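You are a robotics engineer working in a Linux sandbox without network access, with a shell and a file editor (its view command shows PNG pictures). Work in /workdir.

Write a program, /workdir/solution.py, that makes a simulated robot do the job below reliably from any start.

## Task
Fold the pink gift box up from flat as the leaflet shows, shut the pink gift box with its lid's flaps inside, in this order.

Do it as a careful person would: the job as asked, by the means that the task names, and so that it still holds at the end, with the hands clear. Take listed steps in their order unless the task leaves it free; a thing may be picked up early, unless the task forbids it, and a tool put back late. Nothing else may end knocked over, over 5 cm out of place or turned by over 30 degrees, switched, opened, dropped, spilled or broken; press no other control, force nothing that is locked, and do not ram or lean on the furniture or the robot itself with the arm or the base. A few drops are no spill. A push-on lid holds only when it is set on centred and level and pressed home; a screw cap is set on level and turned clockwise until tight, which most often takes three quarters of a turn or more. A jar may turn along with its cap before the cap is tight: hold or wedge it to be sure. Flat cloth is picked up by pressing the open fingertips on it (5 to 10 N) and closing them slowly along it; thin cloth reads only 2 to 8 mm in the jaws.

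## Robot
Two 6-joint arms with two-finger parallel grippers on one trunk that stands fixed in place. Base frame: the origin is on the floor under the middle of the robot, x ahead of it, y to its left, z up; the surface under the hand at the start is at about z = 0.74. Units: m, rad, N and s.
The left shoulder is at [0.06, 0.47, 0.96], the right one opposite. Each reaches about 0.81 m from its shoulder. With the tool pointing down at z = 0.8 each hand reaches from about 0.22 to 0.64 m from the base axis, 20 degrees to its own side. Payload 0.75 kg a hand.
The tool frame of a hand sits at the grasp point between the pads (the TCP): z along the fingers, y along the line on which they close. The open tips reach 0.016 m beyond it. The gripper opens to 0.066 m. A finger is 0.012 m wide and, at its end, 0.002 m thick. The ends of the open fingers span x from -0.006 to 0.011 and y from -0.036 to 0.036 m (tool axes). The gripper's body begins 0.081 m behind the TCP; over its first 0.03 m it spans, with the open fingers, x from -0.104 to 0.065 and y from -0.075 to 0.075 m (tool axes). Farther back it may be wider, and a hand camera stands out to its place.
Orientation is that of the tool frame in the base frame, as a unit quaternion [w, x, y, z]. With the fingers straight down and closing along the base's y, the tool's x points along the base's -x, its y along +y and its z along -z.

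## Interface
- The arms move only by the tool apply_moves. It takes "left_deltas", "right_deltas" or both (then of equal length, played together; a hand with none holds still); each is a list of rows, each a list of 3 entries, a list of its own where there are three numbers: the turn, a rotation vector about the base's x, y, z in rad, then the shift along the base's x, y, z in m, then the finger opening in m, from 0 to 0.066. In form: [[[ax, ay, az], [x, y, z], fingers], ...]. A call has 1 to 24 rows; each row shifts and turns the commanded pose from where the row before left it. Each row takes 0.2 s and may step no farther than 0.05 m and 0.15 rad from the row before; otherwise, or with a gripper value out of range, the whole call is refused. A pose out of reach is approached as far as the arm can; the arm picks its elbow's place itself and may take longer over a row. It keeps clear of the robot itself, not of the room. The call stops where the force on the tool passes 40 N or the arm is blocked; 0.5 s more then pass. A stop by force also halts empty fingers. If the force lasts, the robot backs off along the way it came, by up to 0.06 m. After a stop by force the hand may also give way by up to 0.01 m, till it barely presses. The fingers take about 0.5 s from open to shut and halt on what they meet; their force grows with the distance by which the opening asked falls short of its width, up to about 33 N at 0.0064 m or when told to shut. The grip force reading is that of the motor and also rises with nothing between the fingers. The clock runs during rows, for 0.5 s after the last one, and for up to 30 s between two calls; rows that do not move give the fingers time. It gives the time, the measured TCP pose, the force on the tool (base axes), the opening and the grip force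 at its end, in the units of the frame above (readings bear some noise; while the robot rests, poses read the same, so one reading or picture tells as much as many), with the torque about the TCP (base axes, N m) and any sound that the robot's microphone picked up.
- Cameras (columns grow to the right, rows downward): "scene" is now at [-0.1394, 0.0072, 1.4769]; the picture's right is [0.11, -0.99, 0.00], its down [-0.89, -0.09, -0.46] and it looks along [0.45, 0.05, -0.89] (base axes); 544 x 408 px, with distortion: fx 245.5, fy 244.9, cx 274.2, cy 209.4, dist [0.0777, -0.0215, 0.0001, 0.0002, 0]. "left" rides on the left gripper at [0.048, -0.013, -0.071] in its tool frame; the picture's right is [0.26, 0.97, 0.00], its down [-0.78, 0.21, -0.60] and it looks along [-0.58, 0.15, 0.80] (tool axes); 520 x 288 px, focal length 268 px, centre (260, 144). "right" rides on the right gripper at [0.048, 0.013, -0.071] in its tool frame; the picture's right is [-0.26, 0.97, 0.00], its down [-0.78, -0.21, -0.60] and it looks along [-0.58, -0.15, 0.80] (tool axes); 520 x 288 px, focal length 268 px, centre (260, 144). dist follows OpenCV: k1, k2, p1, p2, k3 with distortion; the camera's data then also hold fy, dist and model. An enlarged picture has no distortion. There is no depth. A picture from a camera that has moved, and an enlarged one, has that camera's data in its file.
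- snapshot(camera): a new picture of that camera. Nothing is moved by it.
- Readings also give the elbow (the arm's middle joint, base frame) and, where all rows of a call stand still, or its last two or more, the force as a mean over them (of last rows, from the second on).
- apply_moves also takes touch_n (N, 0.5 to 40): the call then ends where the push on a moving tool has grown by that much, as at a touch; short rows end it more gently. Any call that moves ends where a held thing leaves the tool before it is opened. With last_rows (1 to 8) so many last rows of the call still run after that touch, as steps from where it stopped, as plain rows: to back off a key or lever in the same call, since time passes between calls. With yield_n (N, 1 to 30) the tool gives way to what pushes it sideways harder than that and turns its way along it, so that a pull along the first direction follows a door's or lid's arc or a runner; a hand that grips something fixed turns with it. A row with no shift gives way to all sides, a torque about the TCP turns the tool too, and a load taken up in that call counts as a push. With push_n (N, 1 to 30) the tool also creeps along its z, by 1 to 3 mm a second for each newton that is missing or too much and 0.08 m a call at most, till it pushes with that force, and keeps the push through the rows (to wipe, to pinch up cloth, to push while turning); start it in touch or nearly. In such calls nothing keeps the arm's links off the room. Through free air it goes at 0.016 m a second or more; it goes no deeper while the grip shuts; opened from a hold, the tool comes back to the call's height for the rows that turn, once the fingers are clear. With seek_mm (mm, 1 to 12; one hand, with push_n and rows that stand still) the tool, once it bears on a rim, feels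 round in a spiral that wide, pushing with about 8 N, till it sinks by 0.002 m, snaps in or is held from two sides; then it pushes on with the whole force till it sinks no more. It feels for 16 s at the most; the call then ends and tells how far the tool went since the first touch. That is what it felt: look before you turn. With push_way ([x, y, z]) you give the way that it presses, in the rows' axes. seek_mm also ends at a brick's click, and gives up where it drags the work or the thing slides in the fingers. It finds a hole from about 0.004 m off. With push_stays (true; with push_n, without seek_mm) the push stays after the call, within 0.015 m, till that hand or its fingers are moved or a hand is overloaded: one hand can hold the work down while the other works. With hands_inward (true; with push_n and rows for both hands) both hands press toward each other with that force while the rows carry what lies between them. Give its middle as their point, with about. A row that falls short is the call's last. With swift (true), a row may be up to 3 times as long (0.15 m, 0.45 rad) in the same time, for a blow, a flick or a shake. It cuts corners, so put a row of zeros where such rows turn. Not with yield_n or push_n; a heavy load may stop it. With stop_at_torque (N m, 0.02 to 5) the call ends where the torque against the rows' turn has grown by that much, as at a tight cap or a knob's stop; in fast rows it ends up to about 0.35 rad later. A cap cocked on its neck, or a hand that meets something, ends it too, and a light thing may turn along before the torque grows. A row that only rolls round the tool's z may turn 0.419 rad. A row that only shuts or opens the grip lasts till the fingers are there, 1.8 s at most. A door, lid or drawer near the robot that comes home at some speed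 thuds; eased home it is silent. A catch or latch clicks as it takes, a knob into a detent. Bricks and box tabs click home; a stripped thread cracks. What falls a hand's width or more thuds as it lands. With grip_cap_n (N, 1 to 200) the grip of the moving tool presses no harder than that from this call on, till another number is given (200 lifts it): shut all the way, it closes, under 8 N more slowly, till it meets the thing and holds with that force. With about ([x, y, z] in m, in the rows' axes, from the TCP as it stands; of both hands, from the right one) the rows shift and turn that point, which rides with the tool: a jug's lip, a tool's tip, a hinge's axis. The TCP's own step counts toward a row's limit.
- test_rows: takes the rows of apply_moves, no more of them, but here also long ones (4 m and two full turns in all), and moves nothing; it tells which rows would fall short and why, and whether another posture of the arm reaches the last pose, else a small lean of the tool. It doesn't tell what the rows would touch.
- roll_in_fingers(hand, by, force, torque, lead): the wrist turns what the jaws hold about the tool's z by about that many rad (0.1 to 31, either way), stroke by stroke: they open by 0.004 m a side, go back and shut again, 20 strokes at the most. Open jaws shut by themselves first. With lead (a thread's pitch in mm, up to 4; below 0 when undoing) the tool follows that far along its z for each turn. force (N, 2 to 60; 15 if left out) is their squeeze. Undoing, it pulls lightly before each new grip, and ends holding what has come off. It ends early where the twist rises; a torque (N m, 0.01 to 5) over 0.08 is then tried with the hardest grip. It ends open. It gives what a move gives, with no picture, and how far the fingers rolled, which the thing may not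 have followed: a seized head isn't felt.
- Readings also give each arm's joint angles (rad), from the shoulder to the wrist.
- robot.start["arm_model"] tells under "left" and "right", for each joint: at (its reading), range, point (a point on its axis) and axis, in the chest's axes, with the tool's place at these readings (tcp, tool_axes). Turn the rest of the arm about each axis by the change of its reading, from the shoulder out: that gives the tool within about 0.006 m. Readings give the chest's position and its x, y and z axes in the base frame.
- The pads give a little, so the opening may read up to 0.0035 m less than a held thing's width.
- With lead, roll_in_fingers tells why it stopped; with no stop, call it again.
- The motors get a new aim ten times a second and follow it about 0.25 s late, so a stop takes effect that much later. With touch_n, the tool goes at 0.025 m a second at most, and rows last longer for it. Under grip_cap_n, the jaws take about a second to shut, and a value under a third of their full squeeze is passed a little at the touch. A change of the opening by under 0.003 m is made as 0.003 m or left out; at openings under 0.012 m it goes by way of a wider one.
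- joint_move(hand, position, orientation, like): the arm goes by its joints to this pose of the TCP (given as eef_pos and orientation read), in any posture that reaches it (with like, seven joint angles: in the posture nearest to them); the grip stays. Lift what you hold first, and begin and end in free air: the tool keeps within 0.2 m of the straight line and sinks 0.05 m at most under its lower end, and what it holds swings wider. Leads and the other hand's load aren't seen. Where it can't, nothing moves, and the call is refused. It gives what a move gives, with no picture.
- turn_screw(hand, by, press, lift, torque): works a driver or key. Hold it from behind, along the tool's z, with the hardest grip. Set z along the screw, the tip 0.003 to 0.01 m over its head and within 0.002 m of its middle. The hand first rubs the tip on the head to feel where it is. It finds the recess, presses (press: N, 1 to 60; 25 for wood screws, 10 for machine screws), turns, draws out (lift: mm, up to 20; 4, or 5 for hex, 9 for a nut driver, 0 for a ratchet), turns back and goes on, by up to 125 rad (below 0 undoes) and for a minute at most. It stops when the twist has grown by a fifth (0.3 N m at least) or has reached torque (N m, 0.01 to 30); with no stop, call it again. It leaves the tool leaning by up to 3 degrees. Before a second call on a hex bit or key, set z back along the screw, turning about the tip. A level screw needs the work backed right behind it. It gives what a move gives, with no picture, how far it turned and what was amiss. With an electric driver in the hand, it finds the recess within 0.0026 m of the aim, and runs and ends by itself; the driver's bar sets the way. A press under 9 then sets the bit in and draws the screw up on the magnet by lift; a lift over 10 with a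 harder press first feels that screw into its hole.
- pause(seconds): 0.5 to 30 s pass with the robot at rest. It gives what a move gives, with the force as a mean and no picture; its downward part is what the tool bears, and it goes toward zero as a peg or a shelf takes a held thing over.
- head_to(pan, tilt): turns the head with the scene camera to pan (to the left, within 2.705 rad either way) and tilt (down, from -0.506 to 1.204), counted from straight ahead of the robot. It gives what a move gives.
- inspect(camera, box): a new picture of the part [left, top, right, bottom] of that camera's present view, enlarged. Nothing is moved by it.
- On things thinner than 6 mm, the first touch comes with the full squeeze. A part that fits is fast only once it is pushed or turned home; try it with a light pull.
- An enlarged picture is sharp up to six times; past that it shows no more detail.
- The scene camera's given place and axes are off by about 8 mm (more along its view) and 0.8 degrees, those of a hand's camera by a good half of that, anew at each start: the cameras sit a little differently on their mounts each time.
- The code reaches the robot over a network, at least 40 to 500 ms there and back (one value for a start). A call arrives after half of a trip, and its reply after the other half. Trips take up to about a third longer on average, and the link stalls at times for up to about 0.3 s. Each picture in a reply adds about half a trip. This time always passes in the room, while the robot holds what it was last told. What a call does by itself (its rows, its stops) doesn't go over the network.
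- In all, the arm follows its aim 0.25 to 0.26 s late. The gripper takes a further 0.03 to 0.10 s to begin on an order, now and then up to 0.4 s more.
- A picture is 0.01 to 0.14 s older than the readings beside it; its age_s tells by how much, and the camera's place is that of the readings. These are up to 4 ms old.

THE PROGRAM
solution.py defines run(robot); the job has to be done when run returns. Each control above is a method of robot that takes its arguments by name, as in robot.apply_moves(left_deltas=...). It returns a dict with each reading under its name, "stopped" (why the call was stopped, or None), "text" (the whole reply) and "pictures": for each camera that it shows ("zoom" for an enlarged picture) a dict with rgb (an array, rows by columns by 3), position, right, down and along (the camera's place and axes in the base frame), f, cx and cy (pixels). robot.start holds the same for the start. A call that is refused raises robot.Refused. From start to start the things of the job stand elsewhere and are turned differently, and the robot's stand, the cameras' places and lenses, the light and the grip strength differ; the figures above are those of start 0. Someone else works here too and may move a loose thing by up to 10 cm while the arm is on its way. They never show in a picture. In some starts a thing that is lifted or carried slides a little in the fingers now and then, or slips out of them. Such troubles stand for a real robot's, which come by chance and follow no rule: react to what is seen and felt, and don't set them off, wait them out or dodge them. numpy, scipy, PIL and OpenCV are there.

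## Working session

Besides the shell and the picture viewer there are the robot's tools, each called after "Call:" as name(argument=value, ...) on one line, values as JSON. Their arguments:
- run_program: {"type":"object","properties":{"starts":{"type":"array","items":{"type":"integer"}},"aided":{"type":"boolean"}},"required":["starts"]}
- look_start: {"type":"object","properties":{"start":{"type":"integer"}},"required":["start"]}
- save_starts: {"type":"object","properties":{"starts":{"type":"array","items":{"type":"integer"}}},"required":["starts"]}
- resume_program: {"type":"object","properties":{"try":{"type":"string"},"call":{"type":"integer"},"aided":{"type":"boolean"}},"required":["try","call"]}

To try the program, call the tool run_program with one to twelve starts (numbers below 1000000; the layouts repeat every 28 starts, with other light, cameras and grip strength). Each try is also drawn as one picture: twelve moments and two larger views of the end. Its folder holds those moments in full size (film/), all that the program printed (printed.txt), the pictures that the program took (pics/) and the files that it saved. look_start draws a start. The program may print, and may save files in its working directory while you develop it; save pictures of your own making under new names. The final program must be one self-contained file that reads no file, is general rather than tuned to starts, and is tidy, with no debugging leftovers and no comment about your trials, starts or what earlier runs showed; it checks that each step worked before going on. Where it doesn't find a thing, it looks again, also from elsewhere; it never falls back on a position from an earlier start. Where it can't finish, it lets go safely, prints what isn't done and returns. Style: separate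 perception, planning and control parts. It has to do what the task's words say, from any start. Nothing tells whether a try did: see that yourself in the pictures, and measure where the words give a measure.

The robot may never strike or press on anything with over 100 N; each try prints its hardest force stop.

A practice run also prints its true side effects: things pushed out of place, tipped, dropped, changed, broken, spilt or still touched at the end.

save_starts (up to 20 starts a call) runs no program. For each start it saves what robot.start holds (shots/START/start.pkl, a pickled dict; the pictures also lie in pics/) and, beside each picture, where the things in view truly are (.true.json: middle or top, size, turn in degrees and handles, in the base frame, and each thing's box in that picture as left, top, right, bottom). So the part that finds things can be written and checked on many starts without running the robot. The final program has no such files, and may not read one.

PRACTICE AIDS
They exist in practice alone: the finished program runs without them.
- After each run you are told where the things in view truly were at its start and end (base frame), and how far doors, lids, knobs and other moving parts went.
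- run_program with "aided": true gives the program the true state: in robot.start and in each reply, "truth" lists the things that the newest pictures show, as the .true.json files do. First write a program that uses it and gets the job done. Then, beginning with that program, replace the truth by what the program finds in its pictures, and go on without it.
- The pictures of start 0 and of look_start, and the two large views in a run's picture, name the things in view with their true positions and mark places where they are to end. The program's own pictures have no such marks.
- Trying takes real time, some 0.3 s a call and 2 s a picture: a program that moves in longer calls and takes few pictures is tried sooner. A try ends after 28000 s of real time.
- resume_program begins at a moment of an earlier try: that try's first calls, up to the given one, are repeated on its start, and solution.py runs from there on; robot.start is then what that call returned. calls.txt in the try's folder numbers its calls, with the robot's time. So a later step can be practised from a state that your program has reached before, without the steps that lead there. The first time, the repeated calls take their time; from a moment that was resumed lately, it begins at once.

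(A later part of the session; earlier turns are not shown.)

Call:
run_program(starts=[148,149,150,151,152,153,154,155,156,157,158,159])

```text
start 148: the program ran to its end; ended at 1115 s after 606 calls; force stops 0; side effects: none; picture: runs/120_start148/film.png
truly, at the start (base frame, m): pink gift box middle [0.472, -0.006, 0.741], turned -13.0 degrees; pink gift box left back ear middle [0.385, 0.115, 0.741], turned to 0.0 degrees (shut 90.0, open 0.0); pink gift box left side middle [0.362, 0.021, 0.741], turned to 0.0 degrees (shut 90.0, open 0.0); pink gift box left lid wing middle [0.417, 0.207, 0.741], turned to 0.0 degrees (shut 90.0, open 0.0); pink gift box left front ear middle [0.339, -0.077, 0.741], turned to 0.0 degrees (shut 90.0, open 0.0); pink gift box inner wall middle [0.438, -0.149, 0.741], turned to 0.0 degrees (shut 90.0, open 0.0); pink gift box wall top middle [0.444, -0.125, 0.741], turned to -0.0 degrees (shut 90.0, open 0.0); pink gift box back wall middle [0.495, 0.09, 0.741], turned to -0.0 degrees (shut 90.0, open 0.0); pink gift box front wall middle [0.449, -0.101, 0.741], turned to -0.0 degrees (shut 90.0, open 0.0); pink gift box lid middle [0.517, 0.18, 0.741], turned to 0.0 degrees (shut 90.0, open 0.0); pink gift box lid flap middle [0.537, 0.267, 0.741], turned to 0.0 degrees (shut 90.0, open 0.0); pink gift box right front ear middle [0.559, -0.129, 0.741], turned to -0.0 degrees (shut 90.0, open 0.0); pink gift box right back ear middle [0.605, 0.063, 0.741], turned to 0.0 degrees (shut 90.0, open 0.0); pink gift box right lid wing middle [0.618, 0.159, 0.741], turned to 0.0 degrees (shut 90.0, open 0.0); pink gift box right side middle [0.582, -0.032, 0.741], turned to 0.0 degrees (shut 90.0, open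 0.0); leaflet middle [0.741, 0.02, 0.873], turned -90.0 degrees
truly, at the end (base frame, m): pink gift box middle [0.417, -0.028, 0.741], turned 0.0 degrees; pink gift box wall top middle [0.416, -0.102, 0.784], turned to 92.6 degrees (shut 90.0, open 0.0); pink gift box front wall middle [0.416, -0.105, 0.763], turned to 89.3 degrees (shut 90.0, open 0.0); pink gift box inner wall middle [0.416, -0.098, 0.763], turned to 86.4 degrees (shut 90.0, open 0.0); pink gift box lid flap middle [0.416, -0.093, 0.764], turned to 85.4 degrees (shut 90.0, open 0.0); pink gift box back wall middle [0.417, 0.05, 0.763], turned to 87.2 degrees (shut 90.0, open 0.0); pink gift box left back ear middle [0.35, 0.046, 0.763], turned to 89.3 degrees (shut 90.0, open 0.0); pink gift box lid middle [0.417, -0.021, 0.783], turned to 94.1 degrees (shut 90.0, open 0.0); pink gift box left side middle [0.325, -0.028, 0.763], turned to 89.4 degrees (shut 90.0, open 0.0); pink gift box left lid wing middle [0.332, -0.023, 0.767], turned to 98.1 degrees (shut 90.0, open 0.0); pink gift box right lid wing middle [0.501, -0.024, 0.767], turned to 98.6 degrees (shut 90.0, open 0.0); pink gift box right side middle [0.508, -0.028, 0.763], turned to 89.4 degrees (shut 90.0, open 0.0); blue vent cap middle [0.495, 0.56, 0.748], turned -90.0 degrees; leaflet middle [0.741, 0.02, 0.873], turned -90.0 degrees; refill bottle middle [0.585, 0.56, 0.767], turned -90.0 degrees
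truly, parts that move: pink gift box left back ear turns from 90 (shut) to 0 (open) degrees: 0 at the start, 0 to 149 on the way, 89.3 at the end; pink gift box left side turns from 90 (shut) to 0 (open) degrees: 0 at the start, 0 to 133.9 on the way, 89.4 at the end; pink gift box left lid wing turns from 90 (shut) to 0 (open) degrees: 0 at the start, -1.4 to 172 on the way, 98.1 at the end; pink gift box left front ear turns from 90 (shut) to 0 (open) degrees: 0 at the start, -0.3 to 152 on the way, 89.5 at the end; pink gift box inner wall turns from 90 (shut) to 0 (open) degrees: 0 at the start, 0 to 110.1 on the way, 86.4 at the end; pink gift box wall top turns from 90 (shut) to 0 (open) degrees: -0 at the start, -0.2 to 98.7 on the way, 92.6 at the end; pink gift box back wall turns from 90 (shut) to 0 (open) degrees: -0 at the start, -1.9 to 90.6 on the way, 87.2 at the end; pink gift box front wall turns from 90 (shut) to 0 (open) degrees: -0 at the start, -1.2 to 91.5 on the way, 89.3 at the end
Done: the box is folded up and its lid is shut.

start 149: the program ran to its end; ended at 1087 s after 563 calls; force stops 0; side effects: none; picture: runs/120_start149/film.png
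truly, at the start (base frame, m): pink gift box middle [0.452, -0.016, 0.741], turned -9.0 degrees; pink gift box left back ear middle [0.355, 0.097, 0.741], turned to 0.0 degrees (shut 90.0, open 0.0); pink gift box left lid wing middle [0.379, 0.191, 0.741], turned to 0.0 degrees (shut 90.0, open 0.0); pink gift box left side middle [0.34, 0.001, 0.741], turned to 0.0 degrees (shut 90.0, open 0.0); pink gift box back wall middle [0.466, 0.081, 0.741], turned to -0.0 degrees (shut 90.0, open 0.0); pink gift box lid middle [0.48, 0.173, 0.741], turned to 0.0 degrees (shut 90.0, open 0.0); pink gift box left front ear middle [0.325, -0.098, 0.741], turned to 0.0 degrees (shut 90.0, open 0.0); pink gift box inner wall middle [0.43, -0.162, 0.741], turned to 0.0 degrees (shut 90.0, open 0.0); pink gift box wall top middle [0.433, -0.138, 0.741], turned to -0.0 degrees (shut 90.0, open 0.0); pink gift box front wall middle [0.437, -0.113, 0.741], turned to -0.0 degrees (shut 90.0, open 0.0); pink gift box lid flap middle [0.494, 0.261, 0.741], turned to 0.0 degrees (shut 90.0, open 0.0); pink gift box right back ear middle [0.578, 0.064, 0.741], turned to 0.0 degrees (shut 90.0, open 0.0); pink gift box right lid wing middle [0.583, 0.16, 0.741], turned to 0.0 degrees (shut 90.0, open 0.0); pink gift box right side middle [0.564, -0.033, 0.741], turned to 0.0 degrees (shut 90.0, open 0.0); pink gift box right front ear middle [0.548, -0.132, 0.741], turned to -0.0 degrees (shut 90.0, open 0.0); leaflet middle [0.741, 0.02, 0.873], turned -90.0 degrees
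truly, at the end (base frame, m): pink gift box middle [0.412, -0.029, 0.741], turned 0.0 degrees; pink gift box wall top middle [0.412, -0.103, 0.784], turned to 91.9 degrees (shut 90.0, open 0.0); pink gift box front wall middle [0.412, -0.106, 0.763], turned to 89.3 degrees (shut 90.0, open 0.0); pink gift box inner wall middle [0.412, -0.099, 0.763], turned to 87.2 degrees (shut 90.0, open 0.0); pink gift box lid flap middle [0.412, -0.095, 0.764], turned to 85.4 degrees (shut 90.0, open 0.0); pink gift box back wall middle [0.412, 0.048, 0.763], turned to 87.2 degrees (shut 90.0, open 0.0); pink gift box left back ear middle [0.345, 0.044, 0.763], turned to 89.3 degrees (shut 90.0, open 0.0); pink gift box lid middle [0.412, -0.022, 0.783], turned to 94.1 degrees (shut 90.0, open 0.0); pink gift box left side middle [0.32, -0.029, 0.763], turned to 89.3 degrees (shut 90.0, open 0.0); pink gift box left lid wing middle [0.328, -0.025, 0.767], turned to 98.5 degrees (shut 90.0, open 0.0); pink gift box right lid wing middle [0.496, -0.025, 0.767], turned to 99.4 degrees (shut 90.0, open 0.0); pink gift box right side middle [0.504, -0.029, 0.763], turned to 89.3 degrees (shut 90.0, open 0.0); blue vent cap middle [0.495, 0.56, 0.748], turned -90.0 degrees; leaflet middle [0.741, 0.02, 0.873], turned -90.0 degrees; refill bottle middle [0.585, 0.56, 0.767], turned -90.0 degrees
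truly, parts that move: pink gift box left back ear turns from 90 (shut) to 0 (open) degrees: 0 at the start, 0 to 150.5 on the way, 89.3 at the end; pink gift box left lid wing turns from 90 (shut) to 0 (open) degrees: 0 at the start, -1.5 to 172 on the way, 98.5 at the end; pink gift box left side turns from 90 (shut) to 0 (open) degrees: 0 at the start, 0 to 133.7 on the way, 89.3 at the end; pink gift box back wall turns from 90 (shut) to 0 (open) degrees: -0 at the start, -0.8 to 90.6 on the way, 87.2 at the end; pink gift box lid turns from 90 (shut) to 0 (open) degrees: 0 at the start, -1.6 to 94.1 on the way, 94.1 at the end; pink gift box left front ear turns from 90 (shut) to 0 (open) degrees: 0 at the start, -0.1 to 151.1 on the way, 89.5 at the end; pink gift box inner wall turns from 90 (shut) to 0 (open) degrees: 0 at the start, 0 to 110.6 on the way, 87.2 at the end; pink gift box wall top turns from 90 (shut) to 0 (open) degrees: -0 at the start, -0.2 to 98.8 on the way, 91.9 at the end
Done: the box is folded up and its lid is shut.

start 150: the program ran to its end; ended at 1173 s after 571 calls; force stops 0; side effects: none; picture: runs/120_start150/film.png
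truly, at the start (base frame, m): pink gift box middle [0.463, -0.047, 0.741], turned 21.0 degrees; pink gift box left lid wing middle [0.298, 0.098, 0.741], turned to 0.0 degrees (shut 90.0, open 0.0); pink gift box left back ear middle [0.323, 0.005, 0.741], turned to 0.0 degrees (shut 90.0, open 0.0); pink gift box lid middle [0.396, 0.132, 0.741], turned to 0.0 degrees (shut 90.0, open 0.0); pink gift box back wall middle [0.429, 0.045, 0.741], turned to -0.0 degrees (shut 90.0, open 0.0); pink gift box lid flap middle [0.364, 0.215, 0.741], turned to 0.0 degrees (shut 90.0, open 0.0); pink gift box left side middle [0.357, -0.087, 0.741], turned to 0.0 degrees (shut 90.0, open 0.0); pink gift box right lid wing middle [0.491, 0.171, 0.741], turned to 0.0 degrees (shut 90.0, open 0.0); pink gift box right back ear middle [0.534, 0.084, 0.741], turned to 0.0 degrees (shut 90.0, open 0.0); pink gift box right side middle [0.569, -0.007, 0.741], turned to 0.0 degrees (shut 90.0, open 0.0); pink gift box left front ear middle [0.393, -0.181, 0.741], turned to -0.0 degrees (shut 90.0, open 0.0); pink gift box front wall middle [0.498, -0.139, 0.741], turned to -0.0 degrees (shut 90.0, open 0.0); pink gift box wall top middle [0.507, -0.162, 0.741], turned to 0.0 degrees (shut 90.0, open 0.0); pink gift box inner wall middle [0.515, -0.185, 0.741], turned to 0.0 degrees (shut 90.0, open 0.0); pink gift box right front ear middle [0.604, -0.101, 0.741], turned to 0.0 degrees (shut 90.0, open 0.0); leaflet middle [0.744, 0.035, 0.873], turned -92.0 degrees
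truly, at the end (base frame, m): pink gift box middle [0.414, -0.02, 0.741], turned -1.0 degrees; pink gift box wall top middle [0.414, -0.094, 0.784], turned to 93.4 degrees (shut 90.0, open 0.0); pink gift box front wall middle [0.414, -0.097, 0.763], turned to 89.3 degrees (shut 90.0, open 0.0); pink gift box inner wall middle [0.414, -0.09, 0.763], turned to 85.6 degrees (shut 90.0, open 0.0); pink gift box lid flap middle [0.414, -0.085, 0.765], turned to 85.7 degrees (shut 90.0, open 0.0); pink gift box back wall middle [0.415, 0.058, 0.763], turned to 87.2 degrees (shut 90.0, open 0.0); pink gift box left back ear middle [0.348, 0.054, 0.763], turned to 89.3 degrees (shut 90.0, open 0.0); pink gift box lid middle [0.415, -0.013, 0.783], turned to 93.8 degrees (shut 90.0, open 0.0); pink gift box left side middle [0.323, -0.019, 0.763], turned to 89.5 degrees (shut 90.0, open 0.0); pink gift box left lid wing middle [0.33, -0.014, 0.767], turned to 98.5 degrees (shut 90.0, open 0.0); pink gift box right lid wing middle [0.499, -0.017, 0.767], turned to 99.2 degrees (shut 90.0, open 0.0); pink gift box right side middle [0.506, -0.021, 0.763], turned to 89.5 degrees (shut 90.0, open 0.0); blue vent cap middle [0.495, 0.56, 0.748], turned -90.0 degrees; leaflet middle [0.744, 0.035, 0.873], turned -92.0 degrees; refill bottle middle [0.585, 0.56, 0.767], turned -90.0 degrees
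truly, parts that move: pink gift box left lid wing turns from 90 (shut) to 0 (open) degrees: 0 at the start, -1.5 to 172 on the way, 98.5 at the end; pink gift box left back ear turns from 90 (shut) to 0 (open) degrees: 0 at the start, -0.1 to 151.5 on the way, 89.3 at the end; pink gift box lid turns from 90 (shut) to 0 (open) degrees: 0 at the start, -1.8 to 93.8 on the way, 93.8 at the end; pink gift box back wall turns from 90 (shut) to 0 (open) degrees: -0 at the start, -1.5 to 90.7 on the way, 87.2 at the end; pink gift box lid flap turns from 90 (shut) to 0 (open) degrees: 0 at the start, 0 to 118.1 on the way, 85.7 at the end; pink gift box left side turns from 90 (shut) to 0 (open) degrees: 0 at the start, 0 to 134.1 on the way, 89.5 at the end; pink gift box right lid wing turns from 90 (shut) to 0 (open) degrees: 0 at the start, -0.1 to 172 on the way, 99.2 at the end; pink gift box right back ear turns from 90 (shut) to 0 (open) degrees: 0 at the start, -0.9 to 148.8 on the way, 89.3 at the end
Done: the box is folded up and its lid is shut.

start 151: the program ran to its end; ended at 1027 s after 564 calls; force stops 0; side effects: none; picture: runs/120_start151/film.png
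truly, at the start (base frame, m): pink gift box middle [0.431, -0.038, 0.741], turned 9.0 degrees; pink gift box left front ear middle [0.335, -0.155, 0.741], turned to -0.0 degrees (shut 90.0, open 0.0); pink gift box inner wall middle [0.454, -0.184, 0.741], turned to 0.0 degrees (shut 90.0, open 0.0); pink gift box wall top middle [0.45, -0.16, 0.741], turned to -0.0 degrees (shut 90.0, open 0.0); pink gift box front wall middle [0.446, -0.136, 0.741], turned to -0.0 degrees (shut 90.0, open 0.0); pink gift box left side middle [0.319, -0.056, 0.741], turned to 0.0 degrees (shut 90.0, open 0.0); pink gift box left lid wing middle [0.299, 0.137, 0.741], turned to 0.0 degrees (shut 90.0, open 0.0); pink gift box left back ear middle [0.304, 0.041, 0.741], turned to 0.0 degrees (shut 90.0, open 0.0); pink gift box lid middle [0.401, 0.151, 0.741], turned to 0.0 degrees (shut 90.0, open 0.0); pink gift box right front ear middle [0.558, -0.12, 0.741], turned to -0.0 degrees (shut 90.0, open 0.0); pink gift box back wall middle [0.416, 0.059, 0.741], turned to -0.0 degrees (shut 90.0, open 0.0); pink gift box lid flap middle [0.388, 0.238, 0.741], turned to 0.0 degrees (shut 90.0, open 0.0); pink gift box right side middle [0.543, -0.021, 0.741], turned to 0.0 degrees (shut 90.0, open 0.0); pink gift box right lid wing middle [0.503, 0.169, 0.741], turned to 0.0 degrees (shut 90.0, open 0.0); pink gift box right back ear middle [0.527, 0.075, 0.741], turned to 0.0 degrees (shut 90.0, open 0.0); leaflet middle [0.698, 0.027, 0.873], turned -90.0 degrees
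truly, at the end (base frame, m): pink gift box middle [0.407, -0.02, 0.741], turned 0.0 degrees; pink gift box wall top middle [0.407, -0.094, 0.784], turned to 91.5 degrees (shut 90.0, open 0.0); pink gift box front wall middle [0.407, -0.097, 0.763], turned to 89.3 degrees (shut 90.0, open 0.0); pink gift box inner wall middle [0.407, -0.09, 0.763], turned to 87.5 degrees (shut 90.0, open 0.0); pink gift box lid flap middle [0.407, -0.086, 0.763], turned to 85.1 degrees (shut 90.0, open 0.0); pink gift box back wall middle [0.408, 0.057, 0.763], turned to 87.2 degrees (shut 90.0, open 0.0); pink gift box left back ear middle [0.34, 0.053, 0.763], turned to 89.3 degrees (shut 90.0, open 0.0); pink gift box lid middle [0.407, -0.013, 0.782], turned to 94.5 degrees (shut 90.0, open 0.0); pink gift box left side middle [0.316, -0.02, 0.763], turned to 89.4 degrees (shut 90.0, open 0.0); pink gift box left lid wing middle [0.323, -0.015, 0.766], turned to 98.0 degrees (shut 90.0, open 0.0); pink gift box right lid wing middle [0.492, -0.016, 0.766], turned to 98.1 degrees (shut 90.0, open 0.0); pink gift box right side middle [0.499, -0.021, 0.763], turned to 89.4 degrees (shut 90.0, open 0.0); leaflet middle [0.698, 0.027, 0.873], turned -90.0 degrees; blue vent cap middle [0.445, 0.56, 0.748], turned -90.0 degrees; refill bottle middle [0.535, 0.56, 0.767], turned -90.0 degrees
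truly, parts that move: pink gift box left front ear turns from 90 (shut) to 0 (open) degrees: -0 at the start, -0.2 to 150 on the way, 89.5 at the end; pink gift box inner wall turns from 90 (shut) to 0 (open) degrees: 0 at the start, 0 to 110.8 on the way, 87.5 at the end; pink gift box wall top turns from 90 (shut) to 0 (open) degrees: -0 at the start, -0.4 to 98.7 on the way, 91.5 at the end; pink gift box front wall turns from 90 (shut) to 0 (open) degrees: -0 at the start, -1.8 to 91.5 on the way, 89.3 at the end; pink gift box left side turns from 90 (shut) to 0 (open) degrees: 0 at the start, 0 to 134 on the way, 89.4 at the end; pink gift box left lid wing turns from 90 (shut) to 0 (open) degrees: 0 at the start, -0.7 to 172 on the way, 98 at the end; pink gift box left back ear turns from 90 (shut) to 0 (open) degrees: 0 at the start, 0 to 150.9 on the way, 89.3 at the end; pink gift box lid turns from 90 (shut) to 0 (open) degrees: 0 at the start, -1.7 to 94.5 on the way, 94.5 at the end
Done: the box is folded up and its lid is shut.

start 152: the program ran to its end; ended at 1234 s after 640 calls; force stops 0; side effects: none; picture: runs/120_start152/film.png
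truly, at the start (base frame, m): pink gift box middle [0.474, -0.043, 0.741], turned 18.0 degrees; pink gift box left front ear middle [0.399, -0.174, 0.741], turned to -0.0 degrees (shut 90.0, open 0.0); pink gift box left side middle [0.367, -0.079, 0.741], turned to 0.0 degrees (shut 90.0, open 0.0); pink gift box wall top middle [0.513, -0.16, 0.741], turned to 0.0 degrees (shut 90.0, open 0.0); pink gift box inner wall middle [0.521, -0.183, 0.741], turned to 0.0 degrees (shut 90.0, open 0.0); pink gift box front wall middle [0.505, -0.137, 0.741], turned to -0.0 degrees (shut 90.0, open 0.0); pink gift box left lid wing middle [0.315, 0.108, 0.741], turned to 0.0 degrees (shut 90.0, open 0.0); pink gift box left back ear middle [0.336, 0.014, 0.741], turned to 0.0 degrees (shut 90.0, open 0.0); pink gift box lid middle [0.414, 0.138, 0.741], turned to 0.0 degrees (shut 90.0, open 0.0); pink gift box back wall middle [0.443, 0.05, 0.741], turned to -0.0 degrees (shut 90.0, open 0.0); pink gift box lid flap middle [0.386, 0.222, 0.741], turned to 0.0 degrees (shut 90.0, open 0.0); pink gift box right front ear middle [0.613, -0.103, 0.741], turned to 0.0 degrees (shut 90.0, open 0.0); pink gift box right side middle [0.582, -0.008, 0.741], turned to 0.0 degrees (shut 90.0, open 0.0); pink gift box right lid wing middle [0.511, 0.173, 0.741], turned to 0.0 degrees (shut 90.0, open 0.0); pink gift box right back ear middle [0.551, 0.085, 0.741], turned to 0.0 degrees (shut 90.0, open 0.0)
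truly, at the end (base frame, m): pink gift box middle [0.416, -0.017, 0.741], turned 0.0 degrees; pink gift box wall top middle [0.416, -0.09, 0.784], turned to 91.6 degrees (shut 90.0, open 0.0); pink gift box front wall middle [0.416, -0.094, 0.763], turned to 89.3 degrees (shut 90.0, open 0.0); pink gift box inner wall middle [0.416, -0.087, 0.763], turned to 87.4 degrees (shut 90.0, open 0.0); pink gift box lid flap middle [0.416, -0.082, 0.765], turned to 85.8 degrees (shut 90.0, open 0.0); pink gift box back wall middle [0.417, 0.061, 0.763], turned to 87.2 degrees (shut 90.0, open 0.0); pink gift box left back ear middle [0.349, 0.057, 0.763], turned to 89.3 degrees (shut 90.0, open 0.0); pink gift box lid middle [0.416, -0.01, 0.783], turned to 93.7 degrees (shut 90.0, open 0.0); pink gift box left lid wing middle [0.332, -0.012, 0.767], turned to 98.4 degrees (shut 90.0, open 0.0); pink gift box left side middle [0.325, -0.017, 0.763], turned to 89.3 degrees (shut 90.0, open 0.0); pink gift box right lid wing middle [0.501, -0.012, 0.767], turned to 98.5 degrees (shut 90.0, open 0.0); pink gift box right side middle [0.508, -0.017, 0.763], turned to 89.3 degrees (shut 90.0, open 0.0); blue vent cap middle [0.495, 0.56, 0.748], turned -90.0 degrees; leaflet middle [0.744, 0.044, 0.873], turned -88.0 degrees; refill bottle middle [0.585, 0.56, 0.767], turned -90.0 degrees
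truly, parts that move: pink gift box left front ear turns from 90 (shut) to 0 (open) degrees: -0 at the start, -0.1 to 151.4 on the way, 89.5 at the end; pink gift box left side turns from 90 (shut) to 0 (open) degrees: 0 at the start, 0 to 133.9 on the way, 89.3 at the end; pink gift box wall top turns from 90 (shut) to 0 (open) degrees: 0 at the start, -0.2 to 98.5 on the way, 91.6 at the end; pink gift box inner wall turns from 90 (shut) to 0 (open) degrees: 0 at the start, 0 to 110.9 on the way, 87.4 at the end; pink gift box front wall turns from 90 (shut) to 0 (open) degrees: -0 at the start, -2 to 91.5 on the way, 89.3 at the end; pink gift box left lid wing turns from 90 (shut) to 0 (open) degrees: 0 at the start, -1.4 to 172 on the way, 98.4 at the end; pink gift box left back ear turns from 90 (shut) to 0 (open) degrees: 0 at the start, -0.1 to 151.7 on the way, 89.3 at the end; pink gift box lid turns from 90 (shut) to 0 (open) degrees: 0 at the start, -1.7 to 93.7 on the way, 93.7 at the end
While rolling the front wall in: the front wall does not close.
Done: the box is folded up and its lid is shut.

start 153: the program ran to its end; ended at 1342 s after 601 calls; force stops 0; side effects: none; picture: runs/120_start153/film.png
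truly, at the start (base frame, m): pink gift box middle [0.454, -0.03, 0.741], turned 18.0 degrees; pink gift box left front ear middle [0.377, -0.16, 0.741], turned to -0.0 degrees (shut 90.0, open 0.0); pink gift box left side middle [0.346, -0.065, 0.741], turned to 0.0 degrees (shut 90.0, open 0.0); pink gift box front wall middle [0.484, -0.123, 0.741], turned to -0.0 degrees (shut 90.0, open 0.0); pink gift box wall top middle [0.491, -0.147, 0.741], turned to 0.0 degrees (shut 90.0, open 0.0); pink gift box inner wall middle [0.499, -0.17, 0.741], turned to 0.0 degrees (shut 90.0, open 0.0); pink gift box left lid wing middle [0.296, 0.123, 0.741], turned to 0.0 degrees (shut 90.0, open 0.0); pink gift box left back ear middle [0.316, 0.028, 0.741], turned to 0.0 degrees (shut 90.0, open 0.0); pink gift box lid middle [0.395, 0.152, 0.741], turned to 0.0 degrees (shut 90.0, open 0.0); pink gift box back wall middle [0.423, 0.064, 0.741], turned to -0.0 degrees (shut 90.0, open 0.0); pink gift box lid flap middle [0.368, 0.237, 0.741], turned to 0.0 degrees (shut 90.0, open 0.0); pink gift box right front ear middle [0.592, -0.09, 0.741], turned to 0.0 degrees (shut 90.0, open 0.0); pink gift box right lid wing middle [0.492, 0.187, 0.741], turned to 0.0 degrees (shut 90.0, open 0.0); pink gift box right side middle [0.561, 0.005, 0.741], turned to 0.0 degrees (shut 90.0, open 0.0); pink gift box right back ear middle [0.531, 0.098, 0.741], turned to 0.0 degrees (shut 90.0, open 0.0); leaflet middle [0.745, 0.05, 0.873], turned -91.0 degrees
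truly, at the end (base frame, m): pink gift box middle [0.412, -0.025, 0.741], turned -2.0 degrees; pink gift box wall top middle [0.41, -0.098, 0.784], turned to 91.8 degrees (shut 90.0, open 0.0); pink gift box front wall middle [0.41, -0.102, 0.763], turned to 89.3 degrees (shut 90.0, open 0.0); pink gift box inner wall middle [0.41, -0.094, 0.763], turned to 87.3 degrees (shut 90.0, open 0.0); pink gift box lid flap middle [0.41, -0.09, 0.763], turned to 85.1 degrees (shut 90.0, open 0.0); pink gift box back wall middle [0.414, 0.053, 0.763], turned to 87.4 degrees (shut 90.0, open 0.0); pink gift box left back ear middle [0.347, 0.05, 0.763], turned to 89.5 degrees (shut 90.0, open 0.0); pink gift box lid middle [0.412, -0.018, 0.782], turned to 94.5 degrees (shut 90.0, open 0.0); pink gift box left side middle [0.32, -0.022, 0.763], turned to 89.4 degrees (shut 90.0, open 0.0); pink gift box left lid wing middle [0.328, -0.018, 0.766], turned to 98.9 degrees (shut 90.0, open 0.0); pink gift box right lid wing middle [0.497, -0.022, 0.766], turned to 99.2 degrees (shut 90.0, open 0.0); pink gift box right side middle [0.504, -0.027, 0.763], turned to 89.4 degrees (shut 90.0, open 0.0); blue vent cap middle [0.495, 0.56, 0.748], turned -90.0 degrees; leaflet middle [0.745, 0.05, 0.873], turned -91.0 degrees; refill bottle middle [0.585, 0.56, 0.767], turned -90.0 degrees
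truly, parts that move: pink gift box left front ear turns from 90 (shut) to 0 (open) degrees: -0 at the start, -0.2 to 151.7 on the way, 89.5 at the end; pink gift box left side turns from 90 (shut) to 0 (open) degrees: 0 at the start, 0 to 134.2 on the way, 89.4 at the end; pink gift box front wall turns from 90 (shut) to 0 (open) degrees: -0 at the start, -2.6 to 91 on the way, 89.3 at the end; pink gift box wall top turns from 90 (shut) to 0 (open) degrees: 0 at the start, -0.2 to 98 on the way, 91.8 at the end; pink gift box inner wall turns from 90 (shut) to 0 (open) degrees: 0 at the start, 0 to 115.1 on the way, 87.3 at the end; pink gift box left lid wing turns from 90 (shut) to 0 (open) degrees: 0 at the start, -1.5 to 172 on the way, 98.9 at the end; pink gift box left back ear turns from 90 (shut) to 0 (open) degrees: 0 at the start, 0 to 153.4 on the way, 89.5 at the end; pink gift box lid turns from 90 (shut) to 0 (open) degrees: 0 at the start, -1.8 to 94.5 on the way, 94.5 at the end
Done: the box is folded up and its lid is shut.

start 154: the program ran to its end; ended at 1070 s after 578 calls; force stops 0; side effects: none; picture: runs/120_start154/film.png
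truly, at the start (base frame, m): pink gift box middle [0.463, -0.054, 0.741], turned 3.0 degrees; pink gift box left front ear middle [0.355, -0.16, 0.741], turned to -0.0 degrees (shut 90.0, open 0.0); pink gift box wall top middle [0.469, -0.177, 0.741], turned to -0.0 degrees (shut 90.0, open 0.0); pink gift box inner wall middle [0.471, -0.201, 0.741], turned to 0.0 degrees (shut 90.0, open 0.0); pink gift box front wall middle [0.468, -0.152, 0.741], turned to -0.0 degrees (shut 90.0, open 0.0); pink gift box left lid wing middle [0.349, 0.134, 0.741], turned to 0.0 degrees (shut 90.0, open 0.0); pink gift box left back ear middle [0.344, 0.037, 0.741], turned to 0.0 degrees (shut 90.0, open 0.0); pink gift box left side middle [0.35, -0.06, 0.741], turned to 0.0 degrees (shut 90.0, open 0.0); pink gift box lid middle [0.452, 0.137, 0.741], turned to 0.0 degrees (shut 90.0, open 0.0); pink gift box back wall middle [0.457, 0.044, 0.741], turned to -0.0 degrees (shut 90.0, open 0.0); pink gift box right front ear middle [0.581, -0.148, 0.741], turned to -0.0 degrees (shut 90.0, open 0.0); pink gift box lid flap middle [0.447, 0.225, 0.741], turned to 0.0 degrees (shut 90.0, open 0.0); pink gift box right side middle [0.576, -0.048, 0.741], turned to 0.0 degrees (shut 90.0, open 0.0); pink gift box right lid wing middle [0.555, 0.146, 0.741], turned to 0.0 degrees (shut 90.0, open 0.0); pink gift box right back ear middle [0.57, 0.05, 0.741], turned to 0.0 degrees (shut 90.0, open 0.0)
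truly, at the end (base frame, m): pink gift box middle [0.416, -0.018, 0.741], turned 0.0 degrees; pink gift box wall top middle [0.415, -0.092, 0.784], turned to 92.9 degrees (shut 90.0, open 0.0); pink gift box front wall middle [0.415, -0.095, 0.763], turned to 89.3 degrees (shut 90.0, open 0.0); pink gift box inner wall middle [0.415, -0.088, 0.763], turned to 86.1 degrees (shut 90.0, open 0.0); pink gift box lid flap middle [0.415, -0.083, 0.764], turned to 85.6 degrees (shut 90.0, open 0.0); pink gift box back wall middle [0.416, 0.06, 0.763], turned to 87.2 degrees (shut 90.0, open 0.0); pink gift box left back ear middle [0.349, 0.056, 0.763], turned to 89.3 degrees (shut 90.0, open 0.0); pink gift box lid middle [0.416, -0.011, 0.783], turned to 93.9 degrees (shut 90.0, open 0.0); pink gift box left lid wing middle [0.331, -0.013, 0.767], turned to 98.2 degrees (shut 90.0, open 0.0); pink gift box left side middle [0.324, -0.017, 0.763], turned to 89.4 degrees (shut 90.0, open 0.0); pink gift box right lid wing middle [0.5, -0.014, 0.767], turned to 98.1 degrees (shut 90.0, open 0.0); pink gift box right side middle [0.507, -0.019, 0.763], turned to 89.4 degrees (shut 90.0, open 0.0); blue vent cap middle [0.495, 0.56, 0.748], turned -90.0 degrees; leaflet middle [0.741, 0.016, 0.873], turned -88.0 degrees; refill bottle middle [0.585, 0.56, 0.767], turned -90.0 degrees
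truly, parts that move: pink gift box left front ear turns from 90 (shut) to 0 (open) degrees: -0 at the start, -0.2 to 151.8 on the way, 89.5 at the end; pink gift box wall top turns from 90 (shut) to 0 (open) degrees: -0 at the start, -0.2 to 98.8 on the way, 92.9 at the end; pink gift box inner wall turns from 90 (shut) to 0 (open) degrees: 0 at the start, 0 to 111.5 on the way, 86.1 at the end; pink gift box front wall turns from 90 (shut) to 0 (open) degrees: -0 at the start, -1.6 to 91.4 on the way, 89.3 at the end; pink gift box left lid wing turns from 90 (shut) to 0 (open) degrees: 0 at the start, -1.5 to 172 on the way, 98.2 at the end; pink gift box left back ear turns from 90 (shut) to 0 (open) degrees: 0 at the start, 0 to 151.9 on the way, 89.3 at the end; pink gift box left side turns from 90 (shut) to 0 (open) degrees: 0 at the start, 0 to 133.6 on the way, 89.4 at the end; pink gift box lid turns from 90 (shut) to 0 (open) degrees: 0 at the start, -1.7 to 93.9 on the way, 93.9 at the end
Done: the box is folded up and its lid is shut.

start 155: the program ran to its end; ended at 1237 s after 584 calls; force stops 0; side effects: none; picture: runs/120_start155/film.png
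truly, at the start (base frame, m): pink gift box middle [0.469, -0.045, 0.741], turned 12.0 degrees; pink gift box left front ear middle [0.379, -0.166, 0.741], turned to -0.0 degrees (shut 90.0, open 0.0); pink gift box left lid wing middle [0.329, 0.124, 0.741], turned to 0.0 degrees (shut 90.0, open 0.0); pink gift box left back ear middle [0.339, 0.028, 0.741], turned to 0.0 degrees (shut 90.0, open 0.0); pink gift box left side middle [0.358, -0.068, 0.741], turned to 0.0 degrees (shut 90.0, open 0.0); pink gift box wall top middle [0.494, -0.165, 0.741], turned to 0.0 degrees (shut 90.0, open 0.0); pink gift box inner wall middle [0.499, -0.189, 0.741], turned to 0.0 degrees (shut 90.0, open 0.0); pink gift box front wall middle [0.489, -0.141, 0.741], turned to -0.0 degrees (shut 90.0, open 0.0); pink gift box lid middle [0.43, 0.143, 0.741], turned to 0.0 degrees (shut 90.0, open 0.0); pink gift box back wall middle [0.449, 0.051, 0.741], turned to -0.0 degrees (shut 90.0, open 0.0); pink gift box lid flap middle [0.413, 0.229, 0.741], turned to 0.0 degrees (shut 90.0, open 0.0); pink gift box right lid wing middle [0.531, 0.166, 0.741], turned to 0.0 degrees (shut 90.0, open 0.0); pink gift box right front ear middle [0.6, -0.12, 0.741], turned to -0.0 degrees (shut 90.0, open 0.0); pink gift box right back ear middle [0.56, 0.074, 0.741], turned to 0.0 degrees (shut 90.0, open 0.0); pink gift box right side middle [0.58, -0.022, 0.741], turned to 0.0 degrees (shut 90.0, open 0.0); leaflet middle [0.74, 0.032, 0.873], turned -89.0 degrees
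truly, at the end (base frame, m): pink gift box middle [0.416, -0.021, 0.741], turned -1.0 degrees; pink gift box wall top middle [0.414, -0.094, 0.784], turned to 91.6 degrees (shut 90.0, open 0.0); pink gift box front wall middle [0.414, -0.098, 0.763], turned to 89.3 degrees (shut 90.0, open 0.0); pink gift box inner wall middle [0.415, -0.09, 0.763], turned to 87.5 degrees (shut 90.0, open 0.0); pink gift box lid flap middle [0.415, -0.086, 0.763], turned to 85.2 degrees (shut 90.0, open 0.0); pink gift box left back ear middle [0.351, 0.054, 0.763], turned to 89.4 degrees (shut 90.0, open 0.0); pink gift box back wall middle [0.418, 0.057, 0.763], turned to 87.3 degrees (shut 90.0, open 0.0); pink gift box lid middle [0.416, -0.014, 0.782], turned to 94.4 degrees (shut 90.0, open 0.0); pink gift box left side middle [0.325, -0.019, 0.763], turned to 89.4 degrees (shut 90.0, open 0.0); pink gift box left lid wing middle [0.332, -0.014, 0.766], turned to 99.0 degrees (shut 90.0, open 0.0); pink gift box right lid wing middle [0.501, -0.018, 0.766], turned to 99.8 degrees (shut 90.0, open 0.0); pink gift box right side middle [0.508, -0.023, 0.763], turned to 89.4 degrees (shut 90.0, open 0.0); blue vent cap middle [0.495, 0.56, 0.748], turned -90.0 degrees; leaflet middle [0.74, 0.032, 0.873], turned -89.0 degrees; refill bottle middle [0.585, 0.56, 0.767], turned -90.0 degrees
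truly, parts that move: pink gift box left front ear turns from 90 (shut) to 0 (open) degrees: -0 at the start, -0.1 to 152 on the way, 89.5 at the end; pink gift box left lid wing turns from 90 (shut) to 0 (open) degrees: 0 at the start, -1.5 to 172 on the way, 99 at the end; pink gift box left back ear turns from 90 (shut) to 0 (open) degrees: 0 at the start, 0 to 152.5 on the way, 89.4 at the end; pink gift box left side turns from 90 (shut) to 0 (open) degrees: 0 at the start, 0 to 133.5 on the way, 89.4 at the end; pink gift box wall top turns from 90 (shut) to 0 (open) degrees: 0 at the start, -0.2 to 98.7 on the way, 91.6 at the end; pink gift box inner wall turns from 90 (shut) to 0 (open) degrees: 0 at the start, 0 to 110.7 on the way, 87.5 at the end; pink gift box front wall turns from 90 (shut) to 0 (open) degrees: -0 at the start, -1.1 to 91.4 on the way, 89.3 at the end; pink gift box lid turns from 90 (shut) to 0 (open) degrees: 0 at the start, -1.6 to 94.4 on the way, 94.4 at the end
Done: the box is folded up and its lid is shut.

start 156: the program ran to its end; ended at 1123 s after 600 calls; force stops 0; side effects: none; picture: runs/120_start156/film.png
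truly, at the start (base frame, m): pink gift box middle [0.443, -0.013, 0.741], turned -8.0 degrees; pink gift box left front ear middle [0.318, -0.097, 0.741], turned to 0.0 degrees (shut 90.0, open 0.0); pink gift box wall top middle [0.427, -0.135, 0.741], turned to -0.0 degrees (shut 90.0, open 0.0); pink gift box front wall middle [0.43, -0.11, 0.741], turned to -0.0 degrees (shut 90.0, open 0.0); pink gift box inner wall middle [0.423, -0.159, 0.741], turned to -0.0 degrees (shut 90.0, open 0.0); pink gift box left side middle [0.331, 0.002, 0.741], turned to 0.0 degrees (shut 90.0, open 0.0); pink gift box left back ear middle [0.345, 0.099, 0.741], turned to 0.0 degrees (shut 90.0, open 0.0); pink gift box left lid wing middle [0.367, 0.193, 0.741], turned to 0.0 degrees (shut 90.0, open 0.0); pink gift box lid middle [0.469, 0.176, 0.741], turned to 0.0 degrees (shut 90.0, open 0.0); pink gift box back wall middle [0.457, 0.084, 0.741], turned to -0.0 degrees (shut 90.0, open 0.0); pink gift box right front ear middle [0.542, -0.128, 0.741], turned to -0.0 degrees (shut 90.0, open 0.0); pink gift box lid flap middle [0.481, 0.264, 0.741], turned to 0.0 degrees (shut 90.0, open 0.0); pink gift box right side middle [0.555, -0.028, 0.741], turned to 0.0 degrees (shut 90.0, open 0.0); pink gift box right lid wing middle [0.572, 0.165, 0.741], turned to 0.0 degrees (shut 90.0, open 0.0); pink gift box right back ear middle [0.568, 0.068, 0.741], turned to 0.0 degrees (shut 90.0, open 0.0); leaflet middle [0.732, -0.028, 0.873], turned -92.0 degrees
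truly, at the end (base frame, m): pink gift box middle [0.413, -0.028, 0.741], turned 0.0 degrees; pink gift box wall top middle [0.412, -0.101, 0.784], turned to 91.5 degrees (shut 90.0, open 0.0); pink gift box front wall middle [0.412, -0.104, 0.763], turned to 89.3 degrees (shut 90.0, open 0.0); pink gift box inner wall middle [0.412, -0.097, 0.763], turned to 87.5 degrees (shut 90.0, open 0.0); pink gift box lid flap middle [0.412, -0.093, 0.766], turned to 86.0 degrees (shut 90.0, open 0.0); pink gift box back wall middle [0.413, 0.05, 0.763], turned to 87.2 degrees (shut 90.0, open 0.0); pink gift box left back ear middle [0.346, 0.047, 0.763], turned to 89.3 degrees (shut 90.0, open 0.0); pink gift box lid middle [0.413, -0.02, 0.784], turned to 93.5 degrees (shut 90.0, open 0.0); pink gift box left lid wing middle [0.328, -0.022, 0.767], turned to 98.0 degrees (shut 90.0, open 0.0); pink gift box left side middle [0.321, -0.027, 0.763], turned to 89.2 degrees (shut 90.0, open 0.0); pink gift box right lid wing middle [0.497, -0.024, 0.768], turned to 99.0 degrees (shut 90.0, open 0.0); pink gift box right side middle [0.504, -0.028, 0.763], turned to 89.2 degrees (shut 90.0, open 0.0); blue vent cap middle [0.495, 0.56, 0.748], turned -90.0 degrees; leaflet middle [0.732, -0.028, 0.873], turned -92.0 degrees; refill bottle middle [0.585, 0.56, 0.767], turned -90.0 degrees
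truly, parts that move: pink gift box left front ear turns from 90 (shut) to 0 (open) degrees: 0 at the start, -0.2 to 151.2 on the way, 89.5 at the end; pink gift box wall top turns from 90 (shut) to 0 (open) degrees: -0 at the start, -0.3 to 98.6 on the way, 91.5 at the end; pink gift box front wall turns from 90 (shut) to 0 (open) degrees: -0 at the start, -1.3 to 91.6 on the way, 89.3 at the end; pink gift box inner wall turns from 90 (shut) to 0 (open) degrees: -0 at the start, -0 to 110.5 on the way, 87.5 at the end; pink gift box left side turns from 90 (shut) to 0 (open) degrees: 0 at the start, 0 to 133.3 on the way, 89.2 at the end; pink gift box left back ear turns from 90 (shut) to 0 (open) degrees: 0 at the start, 0 to 148.3 on the way, 89.3 at the end; pink gift box left lid wing turns from 90 (shut) to 0 (open) degrees: 0 at the start, -1.4 to 172 on the way, 98 at the end; pink gift box lid turns from 90 (shut) to 0 (open) degrees: 0 at the start, -1.6 to 93.5 on the way, 93.5 at the end
Done: the box is folded up and its lid is shut.

start 157: the program ran to its end; ended at 1147 s after 586 calls; force stops 0; side effects: none; picture: runs/120_start157/film.png
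truly, at the start (base frame, m): pink gift box middle [0.453, 0.046, 0.741], turned -170.0 degrees; pink gift box inner wall middle [0.427, 0.192, 0.741], turned to -0.0 degrees (shut 90.0, open 0.0); pink gift box wall top middle [0.431, 0.168, 0.741], turned to -0.0 degrees (shut 90.0, open 0.0); pink gift box right front ear middle [0.324, 0.125, 0.741], turned to 0.0 degrees (shut 90.0, open 0.0); pink gift box front wall middle [0.436, 0.143, 0.741], turned to -0.0 degrees (shut 90.0, open 0.0); pink gift box right back ear middle [0.359, -0.07, 0.741], turned to 0.0 degrees (shut 90.0, open 0.0); pink gift box right side middle [0.342, 0.026, 0.741], turned to 0.0 degrees (shut 90.0, open 0.0); pink gift box right lid wing middle [0.386, -0.163, 0.741], turned to 0.0 degrees (shut 90.0, open 0.0); pink gift box left front ear middle [0.546, 0.165, 0.741], turned to -0.0 degrees (shut 90.0, open 0.0); pink gift box back wall middle [0.471, -0.05, 0.741], turned to -0.0 degrees (shut 90.0, open 0.0); pink gift box left side middle [0.564, 0.066, 0.741], turned to 0.0 degrees (shut 90.0, open 0.0); pink gift box lid middle [0.487, -0.142, 0.741], turned to 0.0 degrees (shut 90.0, open 0.0); leaflet middle [0.712, 0.114, 0.873], turned -93.0 degrees; pink gift box lid flap middle [0.503, -0.229, 0.741], turned to 0.0 degrees (shut 90.0, open 0.0); pink gift box left back ear middle [0.581, -0.03, 0.741], turned to 0.0 degrees (shut 90.0, open 0.0)
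truly, at the end (base frame, m): pink gift box middle [0.416, 0.016, 0.741], turned 180.0 degrees; pink gift box wall top middle [0.416, 0.089, 0.784], turned to 93.0 degrees (shut 90.0, open 0.0); pink gift box front wall middle [0.416, 0.093, 0.763], turned to 89.3 degrees (shut 90.0, open 0.0); pink gift box right front ear middle [0.352, 0.09, 0.763], turned to 89.5 degrees (shut 90.0, open 0.0); pink gift box inner wall middle [0.416, 0.086, 0.763], turned to 86.1 degrees (shut 90.0, open 0.0); pink gift box lid flap middle [0.416, 0.081, 0.763], turned to 85.0 degrees (shut 90.0, open 0.0); pink gift box back wall middle [0.415, -0.062, 0.763], turned to 87.2 degrees (shut 90.0, open 0.0); pink gift box right back ear middle [0.348, -0.057, 0.763], turned to 89.3 degrees (shut 90.0, open 0.0); pink gift box lid middle [0.416, 0.009, 0.782], turned to 94.5 degrees (shut 90.0, open 0.0); pink gift box right side middle [0.324, 0.016, 0.763], turned to 89.4 degrees (shut 90.0, open 0.0); pink gift box right lid wing middle [0.331, 0.012, 0.766], turned to 98.4 degrees (shut 90.0, open 0.0); pink gift box left lid wing middle [0.5, 0.011, 0.766], turned to 98.9 degrees (shut 90.0, open 0.0); pink gift box left side middle [0.507, 0.015, 0.763], turned to 89.4 degrees (shut 90.0, open 0.0); leaflet middle [0.712, 0.114, 0.873], turned -93.0 degrees; blue vent cap middle [0.495, 0.56, 0.748], turned -90.0 degrees; refill bottle middle [0.585, 0.56, 0.767], turned -90.0 degrees
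truly, parts that move: pink gift box inner wall turns from 90 (shut) to 0 (open) degrees: -0 at the start, -0 to 111.8 on the way, 86.1 at the end; pink gift box wall top turns from 90 (shut) to 0 (open) degrees: -0 at the start, -0 to 98.1 on the way, 93 at the end; pink gift box right front ear turns from 90 (shut) to 0 (open) degrees: 0 at the start, -0.3 to 151.9 on the way, 89.5 at the end; pink gift box front wall turns from 90 (shut) to 0 (open) degrees: -0 at the start, -1.9 to 91.2 on the way, 89.3 at the end; pink gift box right back ear turns from 90 (shut) to 0 (open) degrees: 0 at the start, 0 to 152.8 on the way, 89.3 at the end; pink gift box right side turns from 90 (shut) to 0 (open) degrees: 0 at the start, 0 to 134 on the way, 89.4 at the end; pink gift box right lid wing turns from 90 (shut) to 0 (open) degrees: 0 at the start, -1.5 to 172 on the way, 98.4 at the end; pink gift box left front ear turns from 90 (shut) to 0 (open) degrees: -0 at the start, -1 to 150 on the way, 89.5 at the end
Done: the box is folded up and its lid is shut.

start 158: the program ran to its end; ended at 1055 s after 570 calls; force stops 0; side effects: none; picture: runs/120_start158/film.png
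truly, at the start (base frame, m): pink gift box middle [0.462, -0.069, 0.741], turned 1.0 degrees; pink gift box left lid wing middle [0.357, 0.124, 0.741], turned to 0.0 degrees (shut 90.0, open 0.0); pink gift box left back ear middle [0.348, 0.027, 0.741], turned to 0.0 degrees (shut 90.0, open 0.0); pink gift box lid middle [0.46, 0.122, 0.741], turned to 0.0 degrees (shut 90.0, open 0.0); pink gift box back wall middle [0.461, 0.029, 0.741], turned to -0.0 degrees (shut 90.0, open 0.0); pink gift box lid flap middle [0.459, 0.21, 0.741], turned to 0.0 degrees (shut 90.0, open 0.0); pink gift box left side middle [0.348, -0.071, 0.741], turned to 0.0 degrees (shut 90.0, open 0.0); pink gift box left front ear middle [0.35, -0.171, 0.741], turned to -0.0 degrees (shut 90.0, open 0.0); pink gift box right lid wing middle [0.563, 0.126, 0.741], turned to 0.0 degrees (shut 90.0, open 0.0); pink gift box right back ear middle [0.574, 0.029, 0.741], turned to 0.0 degrees (shut 90.0, open 0.0); pink gift box front wall middle [0.463, -0.168, 0.741], turned to -0.0 degrees (shut 90.0, open 0.0); pink gift box wall top middle [0.463, -0.193, 0.741], turned to -0.0 degrees (shut 90.0, open 0.0); pink gift box inner wall middle [0.463, -0.217, 0.741], turned to 0.0 degrees (shut 90.0, open 0.0); pink gift box right side middle [0.575, -0.068, 0.741], turned to 0.0 degrees (shut 90.0, open 0.0); pink gift box right front ear middle [0.576, -0.169, 0.741], turned to -0.0 degrees (shut 90.0, open 0.0); leaflet middle [0.741, 0.02, 0.873], turned -90.0 degrees
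truly, at the end (base frame, m): pink gift box middle [0.416, -0.029, 0.741], turned -2.0 degrees; pink gift box wall top middle [0.413, -0.102, 0.784], turned to 91.2 degrees (shut 90.0, open 0.0); pink gift box front wall middle [0.413, -0.105, 0.763], turned to 89.3 degrees (shut 90.0, open 0.0); pink gift box inner wall middle [0.413, -0.098, 0.763], turned to 87.8 degrees (shut 90.0, open 0.0); pink gift box lid flap middle [0.413, -0.094, 0.765], turned to 85.8 degrees (shut 90.0, open 0.0); pink gift box left back ear middle [0.352, 0.048, 0.763], turned to 89.3 degrees (shut 90.0, open 0.0); pink gift box back wall middle [0.419, 0.049, 0.763], turned to 87.2 degrees (shut 90.0, open 0.0); pink gift box lid middle [0.416, -0.021, 0.783], turned to 93.7 degrees (shut 90.0, open 0.0); pink gift box left lid wing middle [0.332, -0.02, 0.767], turned to 98.7 degrees (shut 90.0, open 0.0); pink gift box left side middle [0.324, -0.025, 0.763], turned to 89.2 degrees (shut 90.0, open 0.0); pink gift box right lid wing middle [0.501, -0.028, 0.767], turned to 98.4 degrees (shut 90.0, open 0.0); pink gift box right side middle [0.508, -0.032, 0.763], turned to 89.2 degrees (shut 90.0, open 0.0); blue vent cap middle [0.495, 0.56, 0.748], turned -90.0 degrees; leaflet middle [0.741, 0.02, 0.873], turned -90.0 degrees; refill bottle middle [0.585, 0.56, 0.767], turned -90.0 degrees
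truly, parts that move: pink gift box left lid wing turns from 90 (shut) to 0 (open) degrees: 0 at the start, -1.5 to 172 on the way, 98.7 at the end; pink gift box left back ear turns from 90 (shut) to 0 (open) degrees: 0 at the start, 0 to 151.1 on the way, 89.3 at the end; pink gift box lid turns from 90 (shut) to 0 (open) degrees: 0 at the start, -1.7 to 93.7 on the way, 93.7 at the end; pink gift box back wall turns from 90 (shut) to 0 (open) degrees: -0 at the start, -1.8 to 90.6 on the way, 87.2 at the end; pink gift box lid flap turns from 90 (shut) to 0 (open) degrees: 0 at the start, 0 to 118.5 on the way, 85.8 at the end; pink gift box left side turns from 90 (shut) to 0 (open) degrees: 0 at the start, 0 to 133.8 on the way, 89.2 at the end; pink gift box left front ear turns from 90 (shut) to 0 (open) degrees: -0 at the start, -0.1 to 151.8 on the way, 89.5 at the end; pink gift box right lid wing turns from 90 (shut) to 0 (open) degrees: 0 at the start, 0 to 172 on the way, 98.4 at the end
Done: the box is folded up and its lid is shut.

start 159: the program ran to its end; ended at 1271 s after 592 calls; force stops 0; side effects: none; picture: runs/120_start159/film.png
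truly, at the start (base frame, m): pink gift box middle [0.454, -0.096, 0.741], turned -11.0 degrees; pink gift box left back ear middle [0.363, 0.022, 0.741], turned to 0.0 degrees (shut 90.0, open 0.0); pink gift box left lid wing middle [0.391, 0.114, 0.741], turned to 0.0 degrees (shut 90.0, open 0.0); pink gift box left side middle [0.343, -0.074, 0.741], turned to 0.0 degrees (shut 90.0, open 0.0); pink gift box back wall middle [0.474, 0.0, 0.741], turned to -0.0 degrees (shut 90.0, open 0.0); pink gift box lid middle [0.492, 0.092, 0.741], turned to 0.0 degrees (shut 90.0, open 0.0); pink gift box left front ear middle [0.324, -0.172, 0.741], turned to 0.0 degrees (shut 90.0, open 0.0); pink gift box wall top middle [0.43, -0.217, 0.741], turned to -0.0 degrees (shut 90.0, open 0.0); pink gift box inner wall middle [0.426, -0.241, 0.741], turned to -0.0 degrees (shut 90.0, open 0.0); pink gift box front wall middle [0.435, -0.192, 0.741], turned to -0.0 degrees (shut 90.0, open 0.0); pink gift box lid flap middle [0.509, 0.178, 0.741], turned to 0.0 degrees (shut 90.0, open 0.0); pink gift box right back ear middle [0.584, -0.022, 0.741], turned to 0.0 degrees (shut 90.0, open 0.0); pink gift box right lid wing middle [0.594, 0.074, 0.741], turned to 0.0 degrees (shut 90.0, open 0.0); pink gift box right front ear middle [0.546, -0.216, 0.741], turned to -0.0 degrees (shut 90.0, open 0.0); pink gift box right side middle [0.565, -0.118, 0.741], turned to 0.0 degrees (shut 90.0, open 0.0); leaflet middle [0.736, 0.019, 0.873], turned -94.0 degrees
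truly, at the end (base frame, m): pink gift box middle [0.418, -0.019, 0.741], turned 1.0 degrees; pink gift box wall top middle [0.42, -0.093, 0.784], turned to 92.7 degrees (shut 90.0, open 0.0); pink gift box front wall middle [0.42, -0.096, 0.763], turned to 89.3 degrees (shut 90.0, open 0.0); pink gift box inner wall middle [0.42, -0.089, 0.763], turned to 86.4 degrees (shut 90.0, open 0.0); pink gift box lid flap middle [0.42, -0.084, 0.764], turned to 85.4 degrees (shut 90.0, open 0.0); pink gift box back wall middle [0.417, 0.059, 0.763], turned to 87.2 degrees (shut 90.0, open 0.0); pink gift box left back ear middle [0.35, 0.053, 0.763], turned to 89.3 degrees (shut 90.0, open 0.0); pink gift box lid middle [0.418, -0.012, 0.783], turned to 94.1 degrees (shut 90.0, open 0.0); pink gift box left side middle [0.327, -0.021, 0.763], turned to 89.4 degrees (shut 90.0, open 0.0); pink gift box left lid wing middle [0.334, -0.016, 0.767], turned to 98.7 degrees (shut 90.0, open 0.0); pink gift box right lid wing middle [0.503, -0.013, 0.767], turned to 99.7 degrees (shut 90.0, open 0.0); pink gift box right side middle [0.51, -0.017, 0.763], turned to 89.4 degrees (shut 90.0, open 0.0); blue vent cap middle [0.495, 0.51, 0.748], turned -90.0 degrees; refill bottle middle [0.585, 0.51, 0.767], turned -90.0 degrees; leaflet middle [0.736, 0.019, 0.873], turned -94.0 degrees; parts block middle [0.53, 0.61, 0.763], turned -90.0 degrees
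truly, parts that move: pink gift box left back ear turns from 90 (shut) to 0 (open) degrees: 0 at the start, 0 to 152.6 on the way, 89.3 at the end; pink gift box left lid wing turns from 90 (shut) to 0 (open) degrees: 0 at the start, -1.5 to 172 on the way, 98.7 at the end; pink gift box left side turns from 90 (shut) to 0 (open) degrees: 0 at the start, 0 to 134 on the way, 89.4 at the end; pink gift box back wall turns from 90 (shut) to 0 (open) degrees: -0 at the start, -1.7 to 90.7 on the way, 87.2 at the end; pink gift box lid turns from 90 (shut) to 0 (open) degrees: 0 at the start, -1.7 to 94.1 on the way, 94.1 at the end; pink gift box left front ear turns from 90 (shut) to 0 (open) degrees: 0 at the start, -0.4 to 152.5 on the way, 89.5 at the end; pink gift box wall top turns from 90 (shut) to 0 (open) degrees: -0 at the start, -0.2 to 97.6 on the way, 92.7 at the end; pink gift box inner wall turns from 90 (shut) to 0 (open) degrees: -0 at the start, -0 to 111.5 on the way, 86.4 at the end
Done: the box is folded up and its lid is shut.
```

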